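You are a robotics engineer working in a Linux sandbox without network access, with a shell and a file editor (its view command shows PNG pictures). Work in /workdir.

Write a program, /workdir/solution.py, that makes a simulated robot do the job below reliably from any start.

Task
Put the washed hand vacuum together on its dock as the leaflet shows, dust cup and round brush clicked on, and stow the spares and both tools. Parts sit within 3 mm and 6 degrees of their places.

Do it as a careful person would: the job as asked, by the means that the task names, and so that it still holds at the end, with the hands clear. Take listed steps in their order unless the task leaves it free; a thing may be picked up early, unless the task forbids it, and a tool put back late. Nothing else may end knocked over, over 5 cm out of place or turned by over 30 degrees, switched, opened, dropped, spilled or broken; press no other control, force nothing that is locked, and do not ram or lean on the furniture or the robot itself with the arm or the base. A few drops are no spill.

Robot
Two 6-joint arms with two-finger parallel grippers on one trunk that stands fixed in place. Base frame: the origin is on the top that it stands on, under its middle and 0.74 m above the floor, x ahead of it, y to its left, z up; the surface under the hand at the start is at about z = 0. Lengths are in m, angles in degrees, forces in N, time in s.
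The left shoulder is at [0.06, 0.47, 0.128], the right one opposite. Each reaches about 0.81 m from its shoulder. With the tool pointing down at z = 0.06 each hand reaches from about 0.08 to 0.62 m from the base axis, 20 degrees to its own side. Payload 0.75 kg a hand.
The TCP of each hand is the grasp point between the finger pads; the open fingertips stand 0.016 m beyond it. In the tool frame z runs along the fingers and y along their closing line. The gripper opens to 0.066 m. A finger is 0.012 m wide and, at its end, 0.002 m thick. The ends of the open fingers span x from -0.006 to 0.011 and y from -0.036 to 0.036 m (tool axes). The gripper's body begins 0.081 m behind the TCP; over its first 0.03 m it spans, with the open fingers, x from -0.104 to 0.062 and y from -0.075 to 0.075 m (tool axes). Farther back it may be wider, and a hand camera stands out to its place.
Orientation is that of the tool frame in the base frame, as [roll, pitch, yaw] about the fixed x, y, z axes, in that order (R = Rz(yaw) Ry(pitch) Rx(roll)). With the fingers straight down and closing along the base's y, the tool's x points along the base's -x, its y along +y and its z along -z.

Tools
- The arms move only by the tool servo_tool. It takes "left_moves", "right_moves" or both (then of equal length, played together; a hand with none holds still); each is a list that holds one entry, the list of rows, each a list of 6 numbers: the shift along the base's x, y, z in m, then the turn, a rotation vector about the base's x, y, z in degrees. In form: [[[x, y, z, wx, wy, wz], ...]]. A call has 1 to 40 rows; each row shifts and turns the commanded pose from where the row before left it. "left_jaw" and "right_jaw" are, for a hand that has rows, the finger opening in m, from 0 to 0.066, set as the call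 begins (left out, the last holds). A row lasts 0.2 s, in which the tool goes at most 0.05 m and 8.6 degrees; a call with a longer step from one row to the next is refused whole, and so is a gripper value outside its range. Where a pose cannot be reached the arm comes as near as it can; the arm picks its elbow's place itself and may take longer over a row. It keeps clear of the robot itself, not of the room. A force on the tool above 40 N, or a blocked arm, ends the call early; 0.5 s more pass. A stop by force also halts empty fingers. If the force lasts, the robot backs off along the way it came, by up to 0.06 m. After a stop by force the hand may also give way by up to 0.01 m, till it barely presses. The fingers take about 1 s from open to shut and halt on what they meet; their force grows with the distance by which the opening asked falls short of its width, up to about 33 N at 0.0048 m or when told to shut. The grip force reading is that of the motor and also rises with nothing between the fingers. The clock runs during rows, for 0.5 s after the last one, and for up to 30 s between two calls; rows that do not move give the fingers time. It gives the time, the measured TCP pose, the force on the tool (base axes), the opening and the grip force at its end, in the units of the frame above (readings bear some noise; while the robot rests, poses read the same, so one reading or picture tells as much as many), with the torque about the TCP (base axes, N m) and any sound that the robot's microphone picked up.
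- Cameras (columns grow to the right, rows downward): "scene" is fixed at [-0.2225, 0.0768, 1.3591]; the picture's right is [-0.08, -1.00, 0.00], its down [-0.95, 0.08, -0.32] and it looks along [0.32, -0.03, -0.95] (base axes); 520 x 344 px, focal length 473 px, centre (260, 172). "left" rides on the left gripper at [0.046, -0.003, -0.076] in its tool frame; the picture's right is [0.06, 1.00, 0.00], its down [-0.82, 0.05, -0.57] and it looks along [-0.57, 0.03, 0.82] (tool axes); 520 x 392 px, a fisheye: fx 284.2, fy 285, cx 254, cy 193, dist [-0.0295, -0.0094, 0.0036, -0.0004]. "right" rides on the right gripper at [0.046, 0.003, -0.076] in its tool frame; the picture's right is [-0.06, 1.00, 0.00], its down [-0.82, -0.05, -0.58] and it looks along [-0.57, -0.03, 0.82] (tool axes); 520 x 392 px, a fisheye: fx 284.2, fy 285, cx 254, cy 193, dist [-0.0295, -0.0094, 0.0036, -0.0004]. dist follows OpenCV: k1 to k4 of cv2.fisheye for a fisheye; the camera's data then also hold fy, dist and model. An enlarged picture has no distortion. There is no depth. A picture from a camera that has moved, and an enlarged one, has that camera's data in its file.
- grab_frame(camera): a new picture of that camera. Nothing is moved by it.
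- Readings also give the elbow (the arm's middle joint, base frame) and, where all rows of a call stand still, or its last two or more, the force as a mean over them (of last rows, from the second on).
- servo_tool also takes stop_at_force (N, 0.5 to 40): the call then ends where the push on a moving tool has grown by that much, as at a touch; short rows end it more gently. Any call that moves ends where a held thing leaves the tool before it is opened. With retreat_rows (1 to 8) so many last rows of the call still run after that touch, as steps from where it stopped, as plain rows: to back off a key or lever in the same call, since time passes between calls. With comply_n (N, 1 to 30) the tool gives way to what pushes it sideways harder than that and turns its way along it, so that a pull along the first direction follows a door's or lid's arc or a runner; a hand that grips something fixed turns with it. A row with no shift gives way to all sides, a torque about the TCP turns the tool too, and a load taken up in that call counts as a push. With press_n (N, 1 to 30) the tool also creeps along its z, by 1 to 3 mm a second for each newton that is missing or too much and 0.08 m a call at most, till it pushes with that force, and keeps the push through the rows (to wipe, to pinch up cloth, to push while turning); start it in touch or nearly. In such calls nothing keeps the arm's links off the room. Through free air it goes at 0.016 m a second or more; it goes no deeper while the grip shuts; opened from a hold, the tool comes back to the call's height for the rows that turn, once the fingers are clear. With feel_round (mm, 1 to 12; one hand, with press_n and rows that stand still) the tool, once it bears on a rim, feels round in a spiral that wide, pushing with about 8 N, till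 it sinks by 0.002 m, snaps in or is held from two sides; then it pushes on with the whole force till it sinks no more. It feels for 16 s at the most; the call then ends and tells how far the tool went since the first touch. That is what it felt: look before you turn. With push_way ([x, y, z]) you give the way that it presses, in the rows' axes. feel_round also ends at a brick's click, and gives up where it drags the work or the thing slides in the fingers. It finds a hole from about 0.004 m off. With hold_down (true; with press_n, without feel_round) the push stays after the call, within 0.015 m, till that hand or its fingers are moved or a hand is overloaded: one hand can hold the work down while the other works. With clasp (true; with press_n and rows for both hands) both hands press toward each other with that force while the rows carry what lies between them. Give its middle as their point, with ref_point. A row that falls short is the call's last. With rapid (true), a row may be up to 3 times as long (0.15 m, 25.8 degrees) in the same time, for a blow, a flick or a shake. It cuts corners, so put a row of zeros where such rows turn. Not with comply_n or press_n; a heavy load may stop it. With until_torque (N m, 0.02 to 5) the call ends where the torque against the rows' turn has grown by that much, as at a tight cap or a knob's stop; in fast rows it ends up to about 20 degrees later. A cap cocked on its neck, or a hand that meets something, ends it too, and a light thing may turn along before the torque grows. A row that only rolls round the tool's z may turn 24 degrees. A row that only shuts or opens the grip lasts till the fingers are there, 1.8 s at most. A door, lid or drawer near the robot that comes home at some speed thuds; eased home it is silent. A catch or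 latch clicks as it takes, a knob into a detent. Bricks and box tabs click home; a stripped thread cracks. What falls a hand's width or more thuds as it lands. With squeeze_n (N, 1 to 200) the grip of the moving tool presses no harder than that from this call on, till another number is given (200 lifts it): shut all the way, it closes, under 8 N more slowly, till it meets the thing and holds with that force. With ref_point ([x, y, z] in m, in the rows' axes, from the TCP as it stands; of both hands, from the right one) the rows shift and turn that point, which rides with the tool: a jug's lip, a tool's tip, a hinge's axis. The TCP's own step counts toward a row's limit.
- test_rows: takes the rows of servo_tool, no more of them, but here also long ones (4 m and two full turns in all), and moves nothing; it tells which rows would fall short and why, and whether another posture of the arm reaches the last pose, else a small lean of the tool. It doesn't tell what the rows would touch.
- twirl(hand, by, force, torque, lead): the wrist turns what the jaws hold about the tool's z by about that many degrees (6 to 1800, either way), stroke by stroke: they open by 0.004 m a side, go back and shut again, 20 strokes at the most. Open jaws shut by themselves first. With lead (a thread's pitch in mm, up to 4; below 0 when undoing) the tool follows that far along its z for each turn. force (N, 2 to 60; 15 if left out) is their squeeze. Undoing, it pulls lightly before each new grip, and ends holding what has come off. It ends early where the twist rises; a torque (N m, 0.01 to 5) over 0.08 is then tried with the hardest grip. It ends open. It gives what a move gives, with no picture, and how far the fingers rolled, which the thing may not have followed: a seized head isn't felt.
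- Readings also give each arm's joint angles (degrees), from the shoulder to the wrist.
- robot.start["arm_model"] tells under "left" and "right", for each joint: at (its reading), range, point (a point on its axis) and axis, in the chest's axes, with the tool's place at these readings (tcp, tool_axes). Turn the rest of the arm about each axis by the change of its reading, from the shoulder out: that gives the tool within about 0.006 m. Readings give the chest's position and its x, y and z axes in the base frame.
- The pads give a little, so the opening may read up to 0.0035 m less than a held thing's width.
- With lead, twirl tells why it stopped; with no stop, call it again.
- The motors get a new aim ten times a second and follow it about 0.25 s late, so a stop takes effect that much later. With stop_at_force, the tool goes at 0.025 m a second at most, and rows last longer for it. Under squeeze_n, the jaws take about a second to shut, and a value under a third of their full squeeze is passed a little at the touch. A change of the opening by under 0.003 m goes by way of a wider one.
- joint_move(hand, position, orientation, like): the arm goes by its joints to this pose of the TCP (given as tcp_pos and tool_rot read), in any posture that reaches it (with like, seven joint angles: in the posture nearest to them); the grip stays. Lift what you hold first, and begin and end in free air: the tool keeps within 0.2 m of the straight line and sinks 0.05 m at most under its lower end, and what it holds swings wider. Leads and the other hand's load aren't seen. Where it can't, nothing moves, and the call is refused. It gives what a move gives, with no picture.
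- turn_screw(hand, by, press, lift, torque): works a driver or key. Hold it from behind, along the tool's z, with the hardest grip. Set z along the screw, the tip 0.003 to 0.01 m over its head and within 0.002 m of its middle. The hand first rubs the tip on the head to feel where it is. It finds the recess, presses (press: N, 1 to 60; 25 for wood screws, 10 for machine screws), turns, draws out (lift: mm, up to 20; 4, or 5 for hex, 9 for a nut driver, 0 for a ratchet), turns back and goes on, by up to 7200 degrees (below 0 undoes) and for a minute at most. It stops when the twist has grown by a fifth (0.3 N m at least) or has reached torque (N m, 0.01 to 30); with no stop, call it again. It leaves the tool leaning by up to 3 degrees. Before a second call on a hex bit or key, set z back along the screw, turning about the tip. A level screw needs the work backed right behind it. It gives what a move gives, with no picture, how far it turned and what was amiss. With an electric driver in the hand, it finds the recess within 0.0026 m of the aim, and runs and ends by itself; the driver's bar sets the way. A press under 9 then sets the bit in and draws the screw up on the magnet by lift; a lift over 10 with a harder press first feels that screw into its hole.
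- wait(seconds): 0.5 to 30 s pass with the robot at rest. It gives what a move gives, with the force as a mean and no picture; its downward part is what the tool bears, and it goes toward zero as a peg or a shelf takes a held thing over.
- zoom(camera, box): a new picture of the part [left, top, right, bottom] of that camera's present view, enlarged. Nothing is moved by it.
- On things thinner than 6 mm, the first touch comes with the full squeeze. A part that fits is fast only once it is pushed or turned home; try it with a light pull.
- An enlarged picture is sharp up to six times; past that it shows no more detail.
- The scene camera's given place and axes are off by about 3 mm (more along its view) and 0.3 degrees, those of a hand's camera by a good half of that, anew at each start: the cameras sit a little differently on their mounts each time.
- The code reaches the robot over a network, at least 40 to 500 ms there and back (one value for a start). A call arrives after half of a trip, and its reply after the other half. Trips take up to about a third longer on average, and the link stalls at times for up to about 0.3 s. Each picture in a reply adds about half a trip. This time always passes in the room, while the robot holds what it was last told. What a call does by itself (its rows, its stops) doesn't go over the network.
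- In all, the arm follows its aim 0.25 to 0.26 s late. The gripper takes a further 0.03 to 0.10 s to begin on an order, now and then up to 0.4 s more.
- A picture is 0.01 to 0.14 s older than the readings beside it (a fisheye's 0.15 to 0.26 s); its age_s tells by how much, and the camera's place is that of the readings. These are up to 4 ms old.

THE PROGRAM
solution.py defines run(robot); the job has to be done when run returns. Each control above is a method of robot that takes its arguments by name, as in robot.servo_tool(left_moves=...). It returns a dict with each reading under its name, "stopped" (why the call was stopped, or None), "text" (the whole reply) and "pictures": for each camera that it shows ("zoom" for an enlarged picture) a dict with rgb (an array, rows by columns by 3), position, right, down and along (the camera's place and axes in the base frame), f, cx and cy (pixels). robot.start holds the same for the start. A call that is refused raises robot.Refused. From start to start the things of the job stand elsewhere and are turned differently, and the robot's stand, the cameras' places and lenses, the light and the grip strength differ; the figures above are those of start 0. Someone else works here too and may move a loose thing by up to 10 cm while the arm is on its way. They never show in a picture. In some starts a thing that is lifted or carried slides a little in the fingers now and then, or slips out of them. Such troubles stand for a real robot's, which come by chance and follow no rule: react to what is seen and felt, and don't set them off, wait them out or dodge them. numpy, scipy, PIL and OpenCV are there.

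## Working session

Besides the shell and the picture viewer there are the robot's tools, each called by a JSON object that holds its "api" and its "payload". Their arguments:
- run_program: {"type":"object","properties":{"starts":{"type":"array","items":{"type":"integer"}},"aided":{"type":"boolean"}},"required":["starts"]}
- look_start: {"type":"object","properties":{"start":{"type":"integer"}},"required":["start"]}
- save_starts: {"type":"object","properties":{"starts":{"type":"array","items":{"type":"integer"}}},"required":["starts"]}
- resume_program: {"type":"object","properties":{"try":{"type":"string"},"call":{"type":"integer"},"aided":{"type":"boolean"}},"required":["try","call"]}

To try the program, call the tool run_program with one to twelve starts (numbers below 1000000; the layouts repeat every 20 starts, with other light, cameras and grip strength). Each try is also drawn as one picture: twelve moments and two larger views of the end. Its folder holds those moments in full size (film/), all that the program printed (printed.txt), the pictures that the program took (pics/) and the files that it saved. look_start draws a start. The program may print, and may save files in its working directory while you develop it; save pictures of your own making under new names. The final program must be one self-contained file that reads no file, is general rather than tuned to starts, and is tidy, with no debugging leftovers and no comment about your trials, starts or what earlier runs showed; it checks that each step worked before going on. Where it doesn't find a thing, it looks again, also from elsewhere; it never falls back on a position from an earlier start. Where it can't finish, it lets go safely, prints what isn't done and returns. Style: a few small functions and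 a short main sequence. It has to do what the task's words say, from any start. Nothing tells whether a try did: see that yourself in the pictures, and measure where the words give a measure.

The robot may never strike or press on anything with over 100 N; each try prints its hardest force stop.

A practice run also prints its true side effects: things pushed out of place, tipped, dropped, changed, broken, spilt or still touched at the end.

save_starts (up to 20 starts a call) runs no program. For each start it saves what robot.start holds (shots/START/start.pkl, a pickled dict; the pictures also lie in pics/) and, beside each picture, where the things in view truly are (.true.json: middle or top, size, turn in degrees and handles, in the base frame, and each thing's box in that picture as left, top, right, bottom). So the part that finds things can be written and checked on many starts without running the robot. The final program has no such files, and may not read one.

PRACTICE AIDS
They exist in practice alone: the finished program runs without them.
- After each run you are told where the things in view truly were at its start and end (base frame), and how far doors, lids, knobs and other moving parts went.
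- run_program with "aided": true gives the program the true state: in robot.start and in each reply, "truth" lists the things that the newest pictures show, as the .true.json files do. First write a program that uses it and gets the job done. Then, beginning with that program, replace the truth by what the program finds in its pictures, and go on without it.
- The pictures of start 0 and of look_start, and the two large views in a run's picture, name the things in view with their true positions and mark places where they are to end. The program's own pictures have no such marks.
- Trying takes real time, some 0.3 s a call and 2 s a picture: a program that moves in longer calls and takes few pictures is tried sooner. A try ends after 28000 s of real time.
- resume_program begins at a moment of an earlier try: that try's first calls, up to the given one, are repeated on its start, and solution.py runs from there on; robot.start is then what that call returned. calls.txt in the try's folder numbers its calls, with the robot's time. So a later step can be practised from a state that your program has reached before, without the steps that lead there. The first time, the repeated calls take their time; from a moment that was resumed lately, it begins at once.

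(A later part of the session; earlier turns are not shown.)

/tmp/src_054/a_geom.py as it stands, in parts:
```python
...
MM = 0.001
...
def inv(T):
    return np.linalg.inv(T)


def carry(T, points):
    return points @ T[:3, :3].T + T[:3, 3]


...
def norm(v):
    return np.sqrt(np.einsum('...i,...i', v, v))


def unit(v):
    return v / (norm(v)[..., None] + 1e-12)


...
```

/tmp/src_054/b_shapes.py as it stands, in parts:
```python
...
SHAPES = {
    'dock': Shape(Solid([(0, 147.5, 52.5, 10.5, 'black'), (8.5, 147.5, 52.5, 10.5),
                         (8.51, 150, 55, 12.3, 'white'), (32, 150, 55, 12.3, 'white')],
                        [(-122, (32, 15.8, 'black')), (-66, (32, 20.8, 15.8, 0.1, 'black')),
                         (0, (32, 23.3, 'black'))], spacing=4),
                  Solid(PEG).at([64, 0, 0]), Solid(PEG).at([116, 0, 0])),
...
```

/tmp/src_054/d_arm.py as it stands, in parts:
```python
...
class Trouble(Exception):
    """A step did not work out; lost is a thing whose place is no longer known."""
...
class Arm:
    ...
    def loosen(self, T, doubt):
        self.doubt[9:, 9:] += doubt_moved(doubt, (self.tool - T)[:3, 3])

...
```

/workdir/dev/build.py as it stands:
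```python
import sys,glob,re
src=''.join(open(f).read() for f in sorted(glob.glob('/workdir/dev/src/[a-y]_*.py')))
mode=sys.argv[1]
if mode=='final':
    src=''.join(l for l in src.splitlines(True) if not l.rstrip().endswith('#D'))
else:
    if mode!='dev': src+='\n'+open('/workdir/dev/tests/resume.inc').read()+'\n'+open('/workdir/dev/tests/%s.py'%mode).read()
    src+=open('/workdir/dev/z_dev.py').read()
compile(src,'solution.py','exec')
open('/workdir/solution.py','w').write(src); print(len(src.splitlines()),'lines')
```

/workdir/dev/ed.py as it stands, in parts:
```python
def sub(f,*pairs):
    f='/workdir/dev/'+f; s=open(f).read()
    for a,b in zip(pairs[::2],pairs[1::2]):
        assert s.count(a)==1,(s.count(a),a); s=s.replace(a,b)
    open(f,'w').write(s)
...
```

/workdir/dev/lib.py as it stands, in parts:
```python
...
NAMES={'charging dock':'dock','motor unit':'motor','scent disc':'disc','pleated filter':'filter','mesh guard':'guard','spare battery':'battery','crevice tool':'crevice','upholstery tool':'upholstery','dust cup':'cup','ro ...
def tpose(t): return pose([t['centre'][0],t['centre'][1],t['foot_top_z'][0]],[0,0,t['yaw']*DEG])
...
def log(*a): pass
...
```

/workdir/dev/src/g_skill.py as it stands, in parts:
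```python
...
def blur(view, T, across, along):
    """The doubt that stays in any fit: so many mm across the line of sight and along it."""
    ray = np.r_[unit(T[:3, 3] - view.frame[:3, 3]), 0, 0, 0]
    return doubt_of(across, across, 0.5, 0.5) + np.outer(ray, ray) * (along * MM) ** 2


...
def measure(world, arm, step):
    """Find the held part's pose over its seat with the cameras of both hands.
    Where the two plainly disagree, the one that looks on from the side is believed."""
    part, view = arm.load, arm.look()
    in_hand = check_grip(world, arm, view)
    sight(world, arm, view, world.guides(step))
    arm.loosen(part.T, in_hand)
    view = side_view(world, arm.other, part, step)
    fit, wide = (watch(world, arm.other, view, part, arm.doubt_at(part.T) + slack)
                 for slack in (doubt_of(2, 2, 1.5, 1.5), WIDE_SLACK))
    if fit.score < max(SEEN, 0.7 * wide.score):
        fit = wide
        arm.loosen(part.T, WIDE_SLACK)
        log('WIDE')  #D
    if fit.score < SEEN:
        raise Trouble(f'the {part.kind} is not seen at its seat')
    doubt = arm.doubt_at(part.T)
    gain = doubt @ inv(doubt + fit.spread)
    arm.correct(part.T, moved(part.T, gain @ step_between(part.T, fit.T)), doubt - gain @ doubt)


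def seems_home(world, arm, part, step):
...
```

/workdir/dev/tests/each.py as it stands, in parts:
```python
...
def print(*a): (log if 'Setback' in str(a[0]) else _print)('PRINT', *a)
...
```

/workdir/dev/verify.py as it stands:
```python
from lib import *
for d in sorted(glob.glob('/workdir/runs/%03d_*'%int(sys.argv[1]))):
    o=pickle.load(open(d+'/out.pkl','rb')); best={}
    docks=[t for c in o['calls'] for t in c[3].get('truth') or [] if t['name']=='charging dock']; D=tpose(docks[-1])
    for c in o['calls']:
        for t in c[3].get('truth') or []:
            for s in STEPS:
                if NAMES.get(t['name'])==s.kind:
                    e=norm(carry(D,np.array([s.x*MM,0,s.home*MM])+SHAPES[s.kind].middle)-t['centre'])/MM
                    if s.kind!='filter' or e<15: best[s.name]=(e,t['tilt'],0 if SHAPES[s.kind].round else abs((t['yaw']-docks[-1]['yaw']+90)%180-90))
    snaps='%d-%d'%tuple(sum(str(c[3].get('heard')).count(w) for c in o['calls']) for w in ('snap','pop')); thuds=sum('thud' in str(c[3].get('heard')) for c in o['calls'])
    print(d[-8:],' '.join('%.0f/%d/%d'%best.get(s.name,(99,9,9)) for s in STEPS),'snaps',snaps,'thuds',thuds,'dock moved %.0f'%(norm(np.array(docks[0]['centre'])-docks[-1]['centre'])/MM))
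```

View /tmp/m.png

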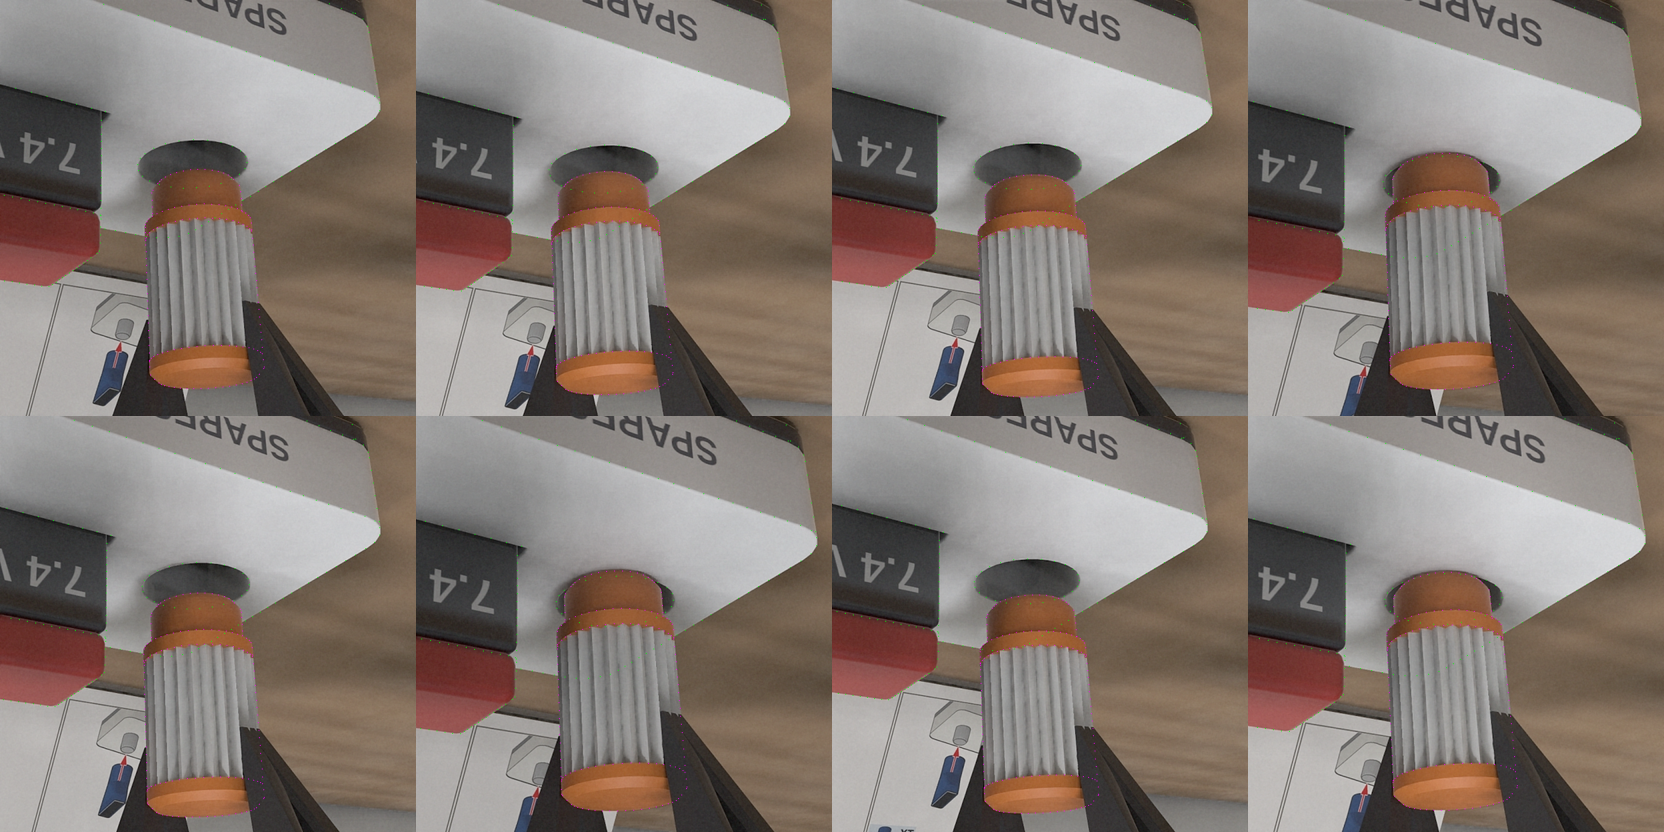

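```bash
cd /workdir/dev; export OPENBLAS_NUM_THREADS=1; cat > _q.py <<'E'
from lib import *
np.set_printoptions(precision=1,suppress=True)
R=[]
for d in sorted(sum([glob.glob('/workdir/runs/%03d_*'%r) for r in (45,48,49,53,56)],[])):
    o=pickle.load(open(d+'/out.pkl','rb')); by={}
    for f in o['fits']: by.setdefault(f['tag'],[]).append(f)
    over={int(l.split()[0]) for l in open(d+'/log.txt') if ' over ' in l}
    for tag,fs in by.items():
        if int(tag.split('_')[0]) not in over or len(fs)!=3: continue
        g,w,wide=fs; kind=w['things'][0][0]; gk=g['things'][0][0]
        tg=[t for t in g['truth'] if NAMES[t['name']]==gk]; tp=[t for t in g['truth'] if NAMES[t['name']]==kind]
        if not tg or not tp: continue
        mid=SHAPES[kind].middle
        tp=min(tp,key=lambda t:norm(np.array(t['centre'])-carry(w['T'],mid)))
        if gk=='dock': true=carry(g['guess']@inv(tpose(tg[0])),np.array(tp['centre']))
        else: true=np.array(tp['centre'])-tg[0]['centre']+carry(g['guess'],SHAPES[gk].middle)
        ray=unit((w['T'][:3,3]-w['frame'][:3,3])*[1,1,0])
        R.append((d[-12:],tag,kind,(carry(w['guess'],mid)-true)@ray/MM,(carry(w['T'],mid)-true)@ray/MM,(w['T']-w['guess'])[:3,3]@ray/MM,w['score'],np.sqrt(ray@w['spread'][:3,:3]@ray)/MM,gk))
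pickle.dump(R,open('/tmp/R.pkl','wb'))
for k in sorted({(r[2],r[8]) for r in R}):
    A=np.array([r[3:8] for r in R if (r[2],r[8])==k]); print(k,len(A),'mean',A.mean(0),'sd',A.std(0),'max',abs(A).max(0))
for r in R:
    if abs(r[5])>2.8: print(r[0],r[1][:3],r[2],np.array(r[3:8]))
E
timeout 550 python3 _q.py
```

```text
('battery', 'dock') 38 mean [-0.1  0.8  1.6  0.7  0.3] sd [0.4 0.6 0.6 0.  0. ] max [0.8 2.4 3.1 0.8 0.4]
('brush', 'cup') 39 mean [0.1 1.3 1.  0.8 0.3] sd [0.5 0.7 0.4 0.  0. ] max [1.2 2.5 1.7 0.9 0.4]
('crevice', 'dock') 39 mean [-0.2  0.4  0.9  0.8  0.8] sd [0.6 0.7 0.4 0.  0.1] max [1.5 1.8 2.3 0.8 0.9]
('cup', 'motor') 85 mean [0.6 0.8 0.6 0.5 0.3] sd [1.5 1.1 1.8 0.  0. ] max [5.  4.  6.9 0.6 0.4]
('disc', 'motor') 43 mean [-0.2  1.3  1.4  0.8  0.9] sd [0.4 0.5 0.3 0.  0.1] max [1.1 2.4 2.2 0.9 1.1]
('filter', 'dock') 82 mean [0.  0.4 0.4 0.7 0.4] sd [0.6 0.6 0.4 0.  0.1] max [1.4 1.9 1.3 0.8 0.5]
('filter', 'motor') 44 mean [0.1 1.2 1.2 0.8 0.4] sd [0.4 0.4 0.2 0.  0.1] max [1.  2.  1.5 0.8 0.6]
('guard', 'motor') 40 mean [-0.2  0.8  1.   0.7  0.4] sd [0.6 0.4 0.3 0.1 0. ] max [1.8 1.6 1.6 0.8 0.7]
('motor', 'dock') 54 mean [ 0.2 -0.4 -0.   0.6  0.6] sd [0.7 0.7 0.6 0.1 0. ] max [2.8 1.6 2.5 0.7 0.8]
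('upholstery', 'dock') 37 mean [ 0.  -0.2 -0.3  0.8  0.3] sd [0.6 0.8 0.4 0.1 0. ] max [1.7 1.6 1.4 0.9 0.3]
045_start200 289 cup [-2.2  2.   4.8  0.5  0.3]
045_start201 269 cup [-1.   1.7  3.2  0.5  0.3]
045_start208 263 cup [-1.2  0.1  3.4  0.6  0.3]
049_start233 785 cup [-2.3  1.6  4.7  0.5  0.3]
049_start233 788 cup [-2.1  2.1  4.4  0.5  0.3]
053_start234 283 cup [ 4.3  0.3 -3.2  0.4  0.4]
053_start238 282 cup [ 4.3  0.1 -3.   0.4  0.4]
053_start239 418 battery [-0.1  2.4  3.1  0.6  0.3]
056_start274 280 cup [ 4.5 -0.1 -3.8  0.5  0.3]
056_start274 283 cup [ 5.  -0.7 -6.9  0.5  0.4]
056_start274 286 cup [ 4.3 -0.4 -5.7  0.5  0.3]
```

```bash
cd /workdir/dev; python3 - <<'E'
from ed import *
sub('src/g_skill.py',"""        raise Trouble(f'the {part.kind} is not seen at its seat')
""","""        raise Trouble(f'the {part.kind} is not seen at its seat')
    in_depth = abs(norm((fit.T - view.frame)[:3, 3]) - norm((part.T - view.frame)[:3, 3])) / MM
    if in_depth > 2.5:
        arm.loosen(part.T, blur(view, part.T, 0, 1.5 * (in_depth - 2)))
        log('DEPTH', in_depth, part.kind)  #D
""")
E
python3 build.py dev
```

```text
1976 lines
```

{"api": "run_program", "payload": {"starts": [274,234,238,200,233,239,208,301], "aided": true}}

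```text
start 274: the program ran to its end; ended at 881 s after 627 calls; force stops 0; side effects: none; picture: runs/057_start274/film.png
truly, at the start (base frame, m): charging dock middle [0.314, -0.01, 0.026], turned -89.0 degrees; motor unit middle [0.327, 0.21, 0.067], turned 145.0 degrees; scent disc middle [0.443, 0.295, 0.006], turned 169.0 degrees; pleated filter middle [0.184, 0.426, 0.028], turned -39.0 degrees; mesh guard middle [0.14, 0.048, 0.026], turned -107.0 degrees; spare battery middle [0.42, -0.042, 0.031], turned -46.0 degrees; pleated filter middle [0.114, 0.114, 0.028], turned -19.0 degrees; crevice tool middle [0.53, -0.233, 0.058], turned 13.0 degrees; upholstery tool middle [0.233, -0.255, 0.03], turned 0.0 degrees; dust cup middle [0.287, 0.332, 0.053], turned 130.0 degrees; round dusting brush middle [0.415, -0.19, 0.028], turned 93.0 degrees; leaflet middle [0.572, 0.029, 0.133], turned -92.0 degrees
truly, at the end (base frame, m): charging dock middle [0.314, -0.01, 0.026], turned -89.0 degrees; motor unit middle [0.314, -0.01, 0.075], turned 132.0 degrees; pleated filter middle [0.312, 0.112, 0.036], turned 54.0 degrees; mesh guard middle [0.314, -0.011, 0.167], turned -140.0 degrees; spare battery middle [0.313, 0.056, 0.039], turned -89.0 degrees; crevice tool middle [0.315, -0.073, 0.09], turned 91.0 degrees; upholstery tool middle [0.316, -0.125, 0.062], turned 90.0 degrees; dust cup middle [0.314, -0.01, 0.186], turned 96.0 degrees; round dusting brush middle [0.314, -0.01, 0.247], turned 77.0 degrees
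The hand vacuum is together on its dock, and the spares and tools are stowed.
calls 627 sim 879 real 1100 cpu 92

start 234: the program ran to its end; ended at 750 s after 605 calls; force stops 0; side effects: none; picture: runs/057_start234/film.png
truly, at the start (base frame, m): charging dock middle [0.314, -0.01, 0.026], turned -89.0 degrees; motor unit middle [0.327, 0.21, 0.067], turned 145.0 degrees; scent disc middle [0.443, 0.295, 0.006], turned 169.0 degrees; pleated filter middle [0.184, 0.426, 0.028], turned -39.0 degrees; mesh guard middle [0.14, 0.048, 0.026], turned -107.0 degrees; spare battery middle [0.42, -0.042, 0.031], turned -46.0 degrees; pleated filter middle [0.114, 0.114, 0.028], turned -19.0 degrees; crevice tool middle [0.53, -0.233, 0.058], turned 13.0 degrees; upholstery tool middle [0.233, -0.255, 0.03], turned 0.0 degrees; dust cup middle [0.287, 0.332, 0.053], turned 130.0 degrees; round dusting brush middle [0.415, -0.19, 0.028], turned 93.0 degrees; leaflet middle [0.572, 0.029, 0.133], turned -92.0 degrees
truly, at the end (base frame, m): charging dock middle [0.314, -0.01, 0.026], turned -89.0 degrees; motor unit middle [0.314, -0.009, 0.075], turned 132.0 degrees; pleated filter middle [0.312, 0.111, 0.036], turned 54.0 degrees; mesh guard middle [0.313, -0.009, 0.167], turned -123.0 degrees; spare battery middle [0.312, 0.056, 0.039], turned -89.0 degrees; crevice tool middle [0.315, -0.073, 0.09], turned 91.0 degrees; upholstery tool middle [0.317, -0.125, 0.062], turned 91.0 degrees; dust cup middle [0.314, -0.009, 0.186], turned 90.0 degrees; round dusting brush middle [0.314, -0.009, 0.247], turned 78.0 degrees
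The hand vacuum is together on its dock, and the spares and tools are stowed.
calls 605 sim 749 real 993 cpu 92

start 238: the program ran to its end; ended at 990 s after 631 calls; force stops 0; side effects: none; picture: runs/057_start238/film.png
truly, at the start (base frame, m): charging dock middle [0.385, 0.028, 0.026], turned -79.0 degrees; motor unit middle [0.307, 0.24, 0.067], turned -93.0 degrees; scent disc middle [0.196, -0.053, 0.006], turned 37.0 degrees; pleated filter middle [0.242, 0.303, 0.028], turned -60.0 degrees; mesh guard middle [0.239, 0.011, 0.026], turned -165.0 degrees; spare battery middle [0.097, -0.055, 0.031], turned -57.0 degrees; pleated filter middle [0.399, 0.249, 0.028], turned 55.0 degrees; crevice tool middle [0.232, -0.13, 0.058], turned -141.0 degrees; upholstery tool middle [0.342, -0.234, 0.03], turned 78.0 degrees; dust cup middle [0.121, 0.156, 0.053], turned 91.0 degrees; round dusting brush middle [0.201, 0.097, 0.028], turned 15.0 degrees; leaflet middle [0.586, 0.042, 0.133], turned -90.0 degrees
truly, at the end (base frame, m): charging dock middle [0.385, 0.028, 0.026], turned -79.0 degrees; motor unit middle [0.386, 0.028, 0.075], turned -94.0 degrees; pleated filter middle [0.362, 0.147, 0.036], turned -50.0 degrees; mesh guard middle [0.387, 0.029, 0.167], turned -138.0 degrees; spare battery middle [0.373, 0.092, 0.039], turned 102.0 degrees; crevice tool middle [0.397, -0.035, 0.09], turned -78.0 degrees; upholstery tool middle [0.408, -0.086, 0.062], turned 101.0 degrees; dust cup middle [0.386, 0.028, 0.186], turned 150.0 degrees; round dusting brush middle [0.386, 0.028, 0.247], turned 87.0 degrees
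Setback: the disc is not home yet.
The hand vacuum is together on its dock, and the spares and tools are stowed.
calls 631 sim 986 real 1178 cpu 98

start 200: the program ran to its end; ended at 841 s after 590 calls; force stops 0; side effects: none; picture: runs/057_start200/film.png
truly, at the start (base frame, m): charging dock middle [0.348, 0.055, 0.026], turned -70.0 degrees; motor unit middle [0.271, 0.321, 0.067], turned -169.0 degrees; scent disc middle [0.177, 0.055, 0.006], turned 124.0 degrees; pleated filter middle [0.192, 0.304, 0.028], turned 110.0 degrees; mesh guard middle [0.512, -0.278, 0.026], turned 123.0 degrees; spare battery middle [0.135, -0.169, 0.031], turned -19.0 degrees; pleated filter middle [0.128, 0.228, 0.028], turned 161.0 degrees; crevice tool middle [0.308, -0.173, 0.058], turned 11.0 degrees; upholstery tool middle [0.463, -0.209, 0.03], turned -88.0 degrees; dust cup middle [0.098, 0.034, 0.053], turned -85.0 degrees; round dusting brush middle [0.221, -0.228, 0.028], turned -166.0 degrees; leaflet middle [0.583, 0.04, 0.133], turned -90.0 degrees
truly, at the end (base frame, m): charging dock middle [0.348, 0.055, 0.026], turned -71.0 degrees; motor unit middle [0.347, 0.055, 0.075], turned 161.0 degrees; pleated filter middle [0.308, 0.17, 0.036], turned 129.0 degrees; mesh guard middle [0.348, 0.056, 0.167], turned 134.0 degrees; spare battery middle [0.326, 0.117, 0.039], turned -71.0 degrees; crevice tool middle [0.368, -0.005, 0.09], turned 110.0 degrees; upholstery tool middle [0.387, -0.053, 0.062], turned -71.0 degrees; dust cup middle [0.347, 0.055, 0.186], turned -52.0 degrees; round dusting brush middle [0.347, 0.055, 0.247], turned 122.0 degrees
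The hand vacuum is together on its dock, and the spares and tools are stowed.
calls 590 sim 839 real 1058 cpu 101

start 233: the program ran to its end; ended at 832 s after 627 calls; force stops 0; side effects: none; picture: runs/057_start233/film.png
truly, at the start (base frame, m): charging dock middle [0.383, 0.101, 0.026], turned -91.0 degrees; motor unit middle [0.312, 0.327, 0.067], turned -90.0 degrees; scent disc middle [0.196, 0.038, 0.006], turned -12.0 degrees; pleated filter middle [0.207, 0.222, 0.028], turned 148.0 degrees; mesh guard middle [0.485, -0.072, 0.026], turned -174.0 degrees; spare battery middle [0.241, 0.15, 0.031], turned 69.0 degrees; pleated filter middle [0.251, -0.006, 0.028], turned 103.0 degrees; crevice tool middle [0.414, -0.124, 0.058], turned -169.0 degrees; upholstery tool middle [0.467, -0.25, 0.03], turned -129.0 degrees; dust cup middle [0.46, 0.348, 0.053], turned -54.0 degrees; round dusting brush middle [0.293, -0.232, 0.028], turned 158.0 degrees; leaflet middle [0.623, 0.125, 0.133], turned -91.0 degrees
truly, at the end (base frame, m): charging dock middle [0.383, 0.101, 0.026], turned -91.0 degrees; motor unit middle [0.383, 0.1, 0.075], turned -109.0 degrees; pleated filter middle [0.385, 0.223, 0.036], turned 158.0 degrees; mesh guard middle [0.382, 0.101, 0.167], turned -82.0 degrees; spare battery middle [0.384, 0.167, 0.039], turned -91.0 degrees; crevice tool middle [0.382, 0.037, 0.09], turned -90.0 degrees; upholstery tool middle [0.382, -0.015, 0.062], turned -91.0 degrees; dust cup middle [0.383, 0.1, 0.186], turned -85.0 degrees; round dusting brush middle [0.383, 0.1, 0.247], turned 170.0 degrees
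The hand vacuum is together on its dock, and the spares and tools are stowed.
calls 627 sim 830 real 1057 cpu 88

start 239: the program ran to its end; ended at 915 s after 622 calls; force stops 0; side effects: none; picture: runs/057_start239/film.png
truly, at the start (base frame, m): charging dock middle [0.37, -0.015, 0.026], turned -91.0 degrees; motor unit middle [0.18, 0.154, 0.067], turned -60.0 degrees; scent disc middle [0.263, -0.051, 0.006], turned -82.0 degrees; pleated filter middle [0.507, 0.293, 0.028], turned -164.0 degrees; mesh guard middle [0.177, 0.267, 0.026], turned 92.0 degrees; spare battery middle [0.47, -0.231, 0.031], turned -95.0 degrees; pleated filter middle [0.302, 0.224, 0.028], turned 36.0 degrees; crevice tool middle [0.2, -0.241, 0.058], turned 154.0 degrees; upholstery tool middle [0.489, -0.362, 0.03], turned 3.0 degrees; dust cup middle [0.474, 0.219, 0.053], turned 89.0 degrees; round dusting brush middle [0.15, 0.033, 0.028], turned 70.0 degrees; leaflet middle [0.624, -0.011, 0.133], turned -92.0 degrees
truly, at the end (base frame, m): charging dock middle [0.37, -0.015, 0.026], turned -91.0 degrees; motor unit middle [0.37, -0.016, 0.075], turned -46.0 degrees; mesh guard middle [0.369, -0.016, 0.167], turned -28.0 degrees; spare battery middle [0.371, 0.05, 0.039], turned -91.0 degrees; pleated filter middle [0.373, 0.106, 0.036], turned 3.0 degrees; crevice tool middle [0.369, -0.079, 0.09], turned 89.0 degrees; upholstery tool middle [0.366, -0.132, 0.062], turned 88.0 degrees; dust cup middle [0.37, -0.016, 0.186], turned 94.0 degrees; round dusting brush middle [0.37, -0.016, 0.247], turned 86.0 degrees
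Setback: the cup is not where it was.
The hand vacuum is together on its dock, and the spares and tools are stowed.
calls 622 sim 912 real 1149 cpu 110

start 208: the program ran to its end; ended at 811 s after 600 calls; force stops 0; side effects: none; picture: runs/057_start208/film.png
truly, at the start (base frame, m): charging dock middle [0.425, -0.053, 0.026], turned -90.0 degrees; motor unit middle [0.169, 0.091, 0.067], turned -46.0 degrees; scent disc middle [0.401, 0.264, 0.006], turned -60.0 degrees; pleated filter middle [0.557, 0.302, 0.028], turned -68.0 degrees; mesh guard middle [0.088, -0.127, 0.026], turned 123.0 degrees; spare battery middle [0.14, -0.278, 0.031], turned 20.0 degrees; pleated filter middle [0.29, 0.178, 0.028], turned -108.0 degrees; crevice tool middle [0.398, -0.362, 0.058], turned -92.0 degrees; upholstery tool middle [0.335, -0.385, 0.03], turned 73.0 degrees; dust cup middle [0.213, 0.2, 0.053], turned 114.0 degrees; round dusting brush middle [0.286, -0.119, 0.028], turned 48.0 degrees; leaflet middle [0.621, -0.036, 0.133], turned -87.0 degrees
truly, at the end (base frame, m): charging dock middle [0.425, -0.053, 0.026], turned -90.0 degrees; motor unit middle [0.425, -0.053, 0.075], turned -76.0 degrees; mesh guard middle [0.425, -0.052, 0.167], turned 121.0 degrees; spare battery middle [0.425, 0.013, 0.039], turned -90.0 degrees; pleated filter middle [0.426, 0.069, 0.036], turned -135.0 degrees; crevice tool middle [0.425, -0.117, 0.09], turned 90.0 degrees; upholstery tool middle [0.425, -0.168, 0.062], turned 90.0 degrees; dust cup middle [0.425, -0.053, 0.186], turned 84.0 degrees; round dusting brush middle [0.425, -0.053, 0.247], turned 133.0 degrees
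The hand vacuum is together on its dock, and the spares and tools are stowed.
calls 600 sim 809 real 1030 cpu 97

start 301: the program ran to its end; ended at 882 s after 635 calls; force stops 0; side effects: none; picture: runs/057_start301/film.png
truly, at the start (base frame, m): charging dock middle [0.33, 0.05, 0.026], turned -86.0 degrees; motor unit middle [0.186, 0.061, 0.067], turned -115.0 degrees; scent disc middle [0.178, -0.065, 0.006], turned -32.0 degrees; pleated filter middle [0.139, 0.244, 0.028], turned 131.0 degrees; mesh guard middle [0.305, -0.256, 0.026], turned 91.0 degrees; spare battery middle [0.34, -0.167, 0.031], turned 76.0 degrees; pleated filter middle [0.308, 0.364, 0.028], turned -179.0 degrees; crevice tool middle [0.108, 0.022, 0.058], turned 103.0 degrees; upholstery tool middle [0.426, -0.334, 0.03], turned -113.0 degrees; dust cup middle [0.488, 0.221, 0.053], turned 102.0 degrees; round dusting brush middle [0.147, -0.207, 0.028], turned 42.0 degrees; leaflet middle [0.546, -0.066, 0.133], turned -83.0 degrees
truly, at the end (base frame, m): charging dock middle [0.33, 0.05, 0.026], turned -86.0 degrees; motor unit middle [0.33, 0.049, 0.075], turned -97.0 degrees; pleated filter middle [0.322, 0.171, 0.036], turned 167.0 degrees; mesh guard middle [0.331, 0.049, 0.167], turned 65.0 degrees; spare battery middle [0.325, 0.116, 0.039], turned 95.0 degrees; crevice tool middle [0.335, -0.014, 0.09], turned 95.0 degrees; upholstery tool middle [0.339, -0.065, 0.062], turned -86.0 degrees; dust cup middle [0.33, 0.049, 0.186], turned 86.0 degrees; round dusting brush middle [0.33, 0.049, 0.247], turned 77.0 degrees
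The hand vacuum is together on its dock, and the spares and tools are stowed.
calls 635 sim 880 real 1125 cpu 100
```

```bash
cd /workdir/dev; export OPENBLAS_NUM_THREADS=1; python3 verify.py 57; python3 knocks.py 57 | tr '\n' '|'; echo; for s in 274 234 238 200 233 239 208 301; do echo "$s: $(grep -c 'in?' ../runs/057_start$s/log.txt)"; ./lg 57:$s 0 9999 "DEPTH|over|in\?" | grep -A1 DEPTH | grep -v '^--' | cut -c1-110; done; ./lg 57:238 0 200 "END|TROUBLE|watch" | grep -B1 -E "END|TROUBLE" | sed -n 3,14p;  ./lg 53:237 0 200 "END|TROUBLE|watch" | grep -B1 -E "END|TROUBLE" | sed -n 3,9p; ./lg 53:249 0 200 "END|TROUBLE|watch" | grep -B1 -E "END|TROUBLE" | sed -n 3,9p
```

```text
start200 1/0/0 1/0/0 1/0/0 1/0/0 1/0/0 1/0/0 1/0/0 1/0/0 1/0/1 2/0/0 snaps 2-0 thuds 0 dock moved 0
start208 0/0/0 0/0/0 1/0/0 1/0/0 1/0/0 1/0/0 0/0/0 1/0/0 0/0/0 1/0/0 snaps 2-0 thuds 0 dock moved 0
start233 1/0/0 1/0/0 1/0/0 1/0/0 1/0/0 1/0/0 0/0/0 1/0/0 0/0/1 1/0/0 snaps 2-0 thuds 0 dock moved 0
start234 1/0/0 1/0/0 2/0/0 1/0/0 1/0/0 1/0/0 1/0/0 1/0/0 1/0/0 1/0/0 snaps 2-0 thuds 0 dock moved 0
start238 1/0/0 2/0/0 2/0/0 2/0/0 1/0/0 1/0/0 1/0/1 1/0/0 1/0/1 1/0/0 snaps 2-0 thuds 0 dock moved 0
start239 1/0/0 1/0/0 2/0/0 1/0/0 1/0/0 1/0/0 1/0/0 1/0/0 0/0/0 2/0/1 snaps 2-0 thuds 0 dock moved 0
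start274 1/0/0 1/0/0 0/0/0 1/0/0 1/0/0 1/0/0 0/0/0 1/0/0 1/0/0 1/0/1 snaps 2-0 thuds 0 dock moved 0
start301 1/0/0 3/0/0 1/0/0 1/0/0 1/0/0 1/0/0 0/0/1 1/0/0 1/0/1 1/0/0 snaps 2-0 thuds 0 dock moved 0
200 |208 |233 |234 |238 |239 |274 |301 |
274: 8
285 DEPTH 3.26 cup
285 over [1.23 1.79 14.9 0.1 -0.1 -0.3] cup xyz [313, -11, 201] yaw 94.0 tilt 0 foot 148
288 DEPTH 4.17 cup
288 over [-0.45 -1.11 15.3 1.3 -0.5 -0.7] cup xyz [312, -13, 201] yaw 94.0 tilt 0 foot 149
234: 9
397 DEPTH 2.61 battery
403 over [0.4 0.97 33.15 0.6 -0.2 -0.0] battery xyz [313, 57, 72] yaw -89.0 tilt 0 foot 41
238: 8
269 DEPTH 2.73 cup
269 over [0.82 0.47 70.2 0.2 -0.3 -0.0] cup xyz [386, 27, 256] yaw 149.0 tilt 0 foot 203
440 DEPTH 3.26 battery
440 in? [0.82 -0.62 -0.0 -0.3 -0.5 -0.0] [-0.4 2. 7.8] battery xyz [373, 92, 39] yaw 102.0 tilt 0 foot 8
200: 8
233: 8
370 DEPTH 3.91 brush
375 over [0.8 0.48 29.02 -0.2 0.0 0.5] brush xyz [384, 100, 276] yaw 171.0 tilt 0 foot 247
239: 8
280 DEPTH 3.33 cup
285 over [0.04 -0.95 69.0 -0.4 0.1 -0.0] cup xyz [369, -18, 255] yaw 95.0 tilt 1 foot 202
208: 8
261 DEPTH 4.56 cup
261 over [3.01 -3.7 69.74 -2.2 -1.0 0.0] cup xyz [427, -54, 255] yaw 84.0 tilt 2 foot 201
410 DEPTH 2.51 battery
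414 over [-0.72 0.63 32.0 0.4 -0.3 -0.2] battery xyz [425, 14, 71] yaw -90.0 tilt 0 foot 40
301: 8
--
106 watch 0 0 [0. 0. 0. 0. 0. -0.] ray [0.46 0.71 -0.5]
106 END [0. 0. 0. -0.04 0.05 135.] True disc xyz [385, 26, 123] yaw 85.0 tilt 0 foot 117
107 watch 0.50 36 [-1.13 -2.0 -1.4 0.1 0.7 -0.2] ray [0.2 -0.2 -0.9]
107 END [-1.13 -2.09 -1.4 0.8 0.2 134.7] False disc xyz [385, 26, 123] yaw 85.0 tilt 0 foot 117
107 TROUBLE the disc is not home yet
124 watch 0.48 32 [-1.52 -1.4 -0.8 0.7 0.2 -0.0] ray [0.1 -0.3 -0.9]
124 END [-1.54 -1.51 -0.8 0.5 -0.6 134.9] True disc xyz [385, 26, 123] yaw 85.0 tilt 0 foot 117
--
174 watch 0.70 105 [1.98 1.9 -0.5 0.0 0.1 -0.7] ray [0.5 0.7 -0.3]
174 END [1.98 1.94 -0.5 0.1 0.1 74.2] True filter xyz [242, 303, 28] yaw -60.0 tilt 0 foot 0 | filter xyz [386, 27, 156] yaw 54.0 tilt 0 foot 129
--
106 watch 0 0 [0. 0. 0. -0. 0. 0.] ray [0.53 0.67 -0.5]
106 END [0. 0. 0. -0.06 -0.06 105.] True disc xyz [302, 96, 123] yaw 133.0 tilt 0 foot 117
107 watch 0.43 41 [2.14 1.1 -0.9 0.2 -1.4 0.7] ray [0.1 -0.2 -0.9]
107 END [2.14 1.15 -0.9 -1.2 -1.3 105.7] False disc xyz [302, 96, 123] yaw 133.0 tilt 0 foot 117
107 TROUBLE the disc is not home yet
124 watch 0.55 48 [0.72 0.5 -0.1 -0.1 0.1 -0.0] ray [0.1 -0.0 -0.9]
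--
105 watch 0 0 [0. 0. 0. -0. -0. 0.] ray [0.44 0.72 -0.5]
105 END [0. 0. 0. 0.04 0.01 -135.] True disc xyz [239, 44, 123] yaw -175.0 tilt 0 foot 117
106 watch 0.43 42 [-1.73 -1.7 -1.1 -0.9 0.6 -0.1] ray [0.1 -0.2 -0.9]
106 END [-1.73 -1.73 -1.1 -1.1 -0.7 -135.1] False disc xyz [239, 44, 123] yaw -175.0 tilt 0 foot 117
106 TROUBLE the disc is not home yet
123 watch 0.43 48 [-2.27 -0.5 -1.2 -0.0 1.5 -0.2] ray [-0.0 -0.1 -0.9]
```

```bash
cd /workdir/dev; python3 build.py final; cp ../solution.py final_058.py; grep -nE "(^|[^.])log\(|#D|tru\(|truth|open\(|pickle" ../solution.py; awk 'length>120' ../solution.py | wc -l; grep -n "#" ../solution.py; python3 -m pyflakes ../solution.py 2>&1 | head; diff final_054.py final_058.py
```

```text
1892 lines
0
15:# ---------------------------------------------------------------- poses
68:# ---------------------------------------------------------------- shapes
70:# Log brightness, warmth and greenness of each surface, and how much they vary. The clear dust cup
71:# looks like smoke in front of the table and like haze in front of something white.
246:# ---------------------------------------------------------------- pictures
432:# ---------------------------------------------------------------- arms
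442:# An arm's errors: of the six joint readings, of its foot's place, and a rest at the tool (shift and
443:# turn) that holds only near the present posture.
742:# ---------------------------------------------------------------- the table and ways across it
994:# ---------------------------------------------------------------- grips
996:# For each part: (width, height of the pads, turn of the closing line or None for any, best tilt).
1131:# ---------------------------------------------------------------- finding things by their colours
1305:        # The guard's open end also has all the lines of its shut end, so it needs a head start.
1446:# ---------------------------------------------------------------- seeing from the hands
1552:# ---------------------------------------------------------------- handling
1749:# ---------------------------------------------------------------- the job
1751:# The leaflet's steps. Lengths are in mm in the dock's frame: x along the dock, the height of the
1752:# part's foot when home, the heights at which it meets a rim, and how far it is left to slide by itself.
python3.13: No module named pyflakes
1288c1288
<             if step.drop:
---
>             if thing.kind == 'disc':
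1534a1535,1537
>     in_depth = abs(norm((fit.T - view.frame)[:3, 3]) - norm((part.T - view.frame)[:3, 3])) / MM
>     if in_depth > 2.5:
>         arm.loosen(part.T, blur(view, part.T, 0, 1.5 * (in_depth - 2)))
1694c1697
<     loose = next((below for below in world.under(goal)[-1:] if below.step.drop), None)
---
>     loose = next((below for below in world.under(goal)[-1:] if below.kind == 'disc'), None)
1755c1758
<     Step('mesh guard', 'guard', ['motor'], 0, 141, [184]),
---
>     Step('mesh guard', 'guard', ['motor'], 0, 141, [184], drop=1.5),
1806c1809
<     elif step.drop and norm(part.middle - world.goal(step)[:3, 3]) < 20 * MM:
---
>     elif part.kind == 'disc' and norm(part.middle - world.goal(step)[:3, 3]) < 20 * MM:
```

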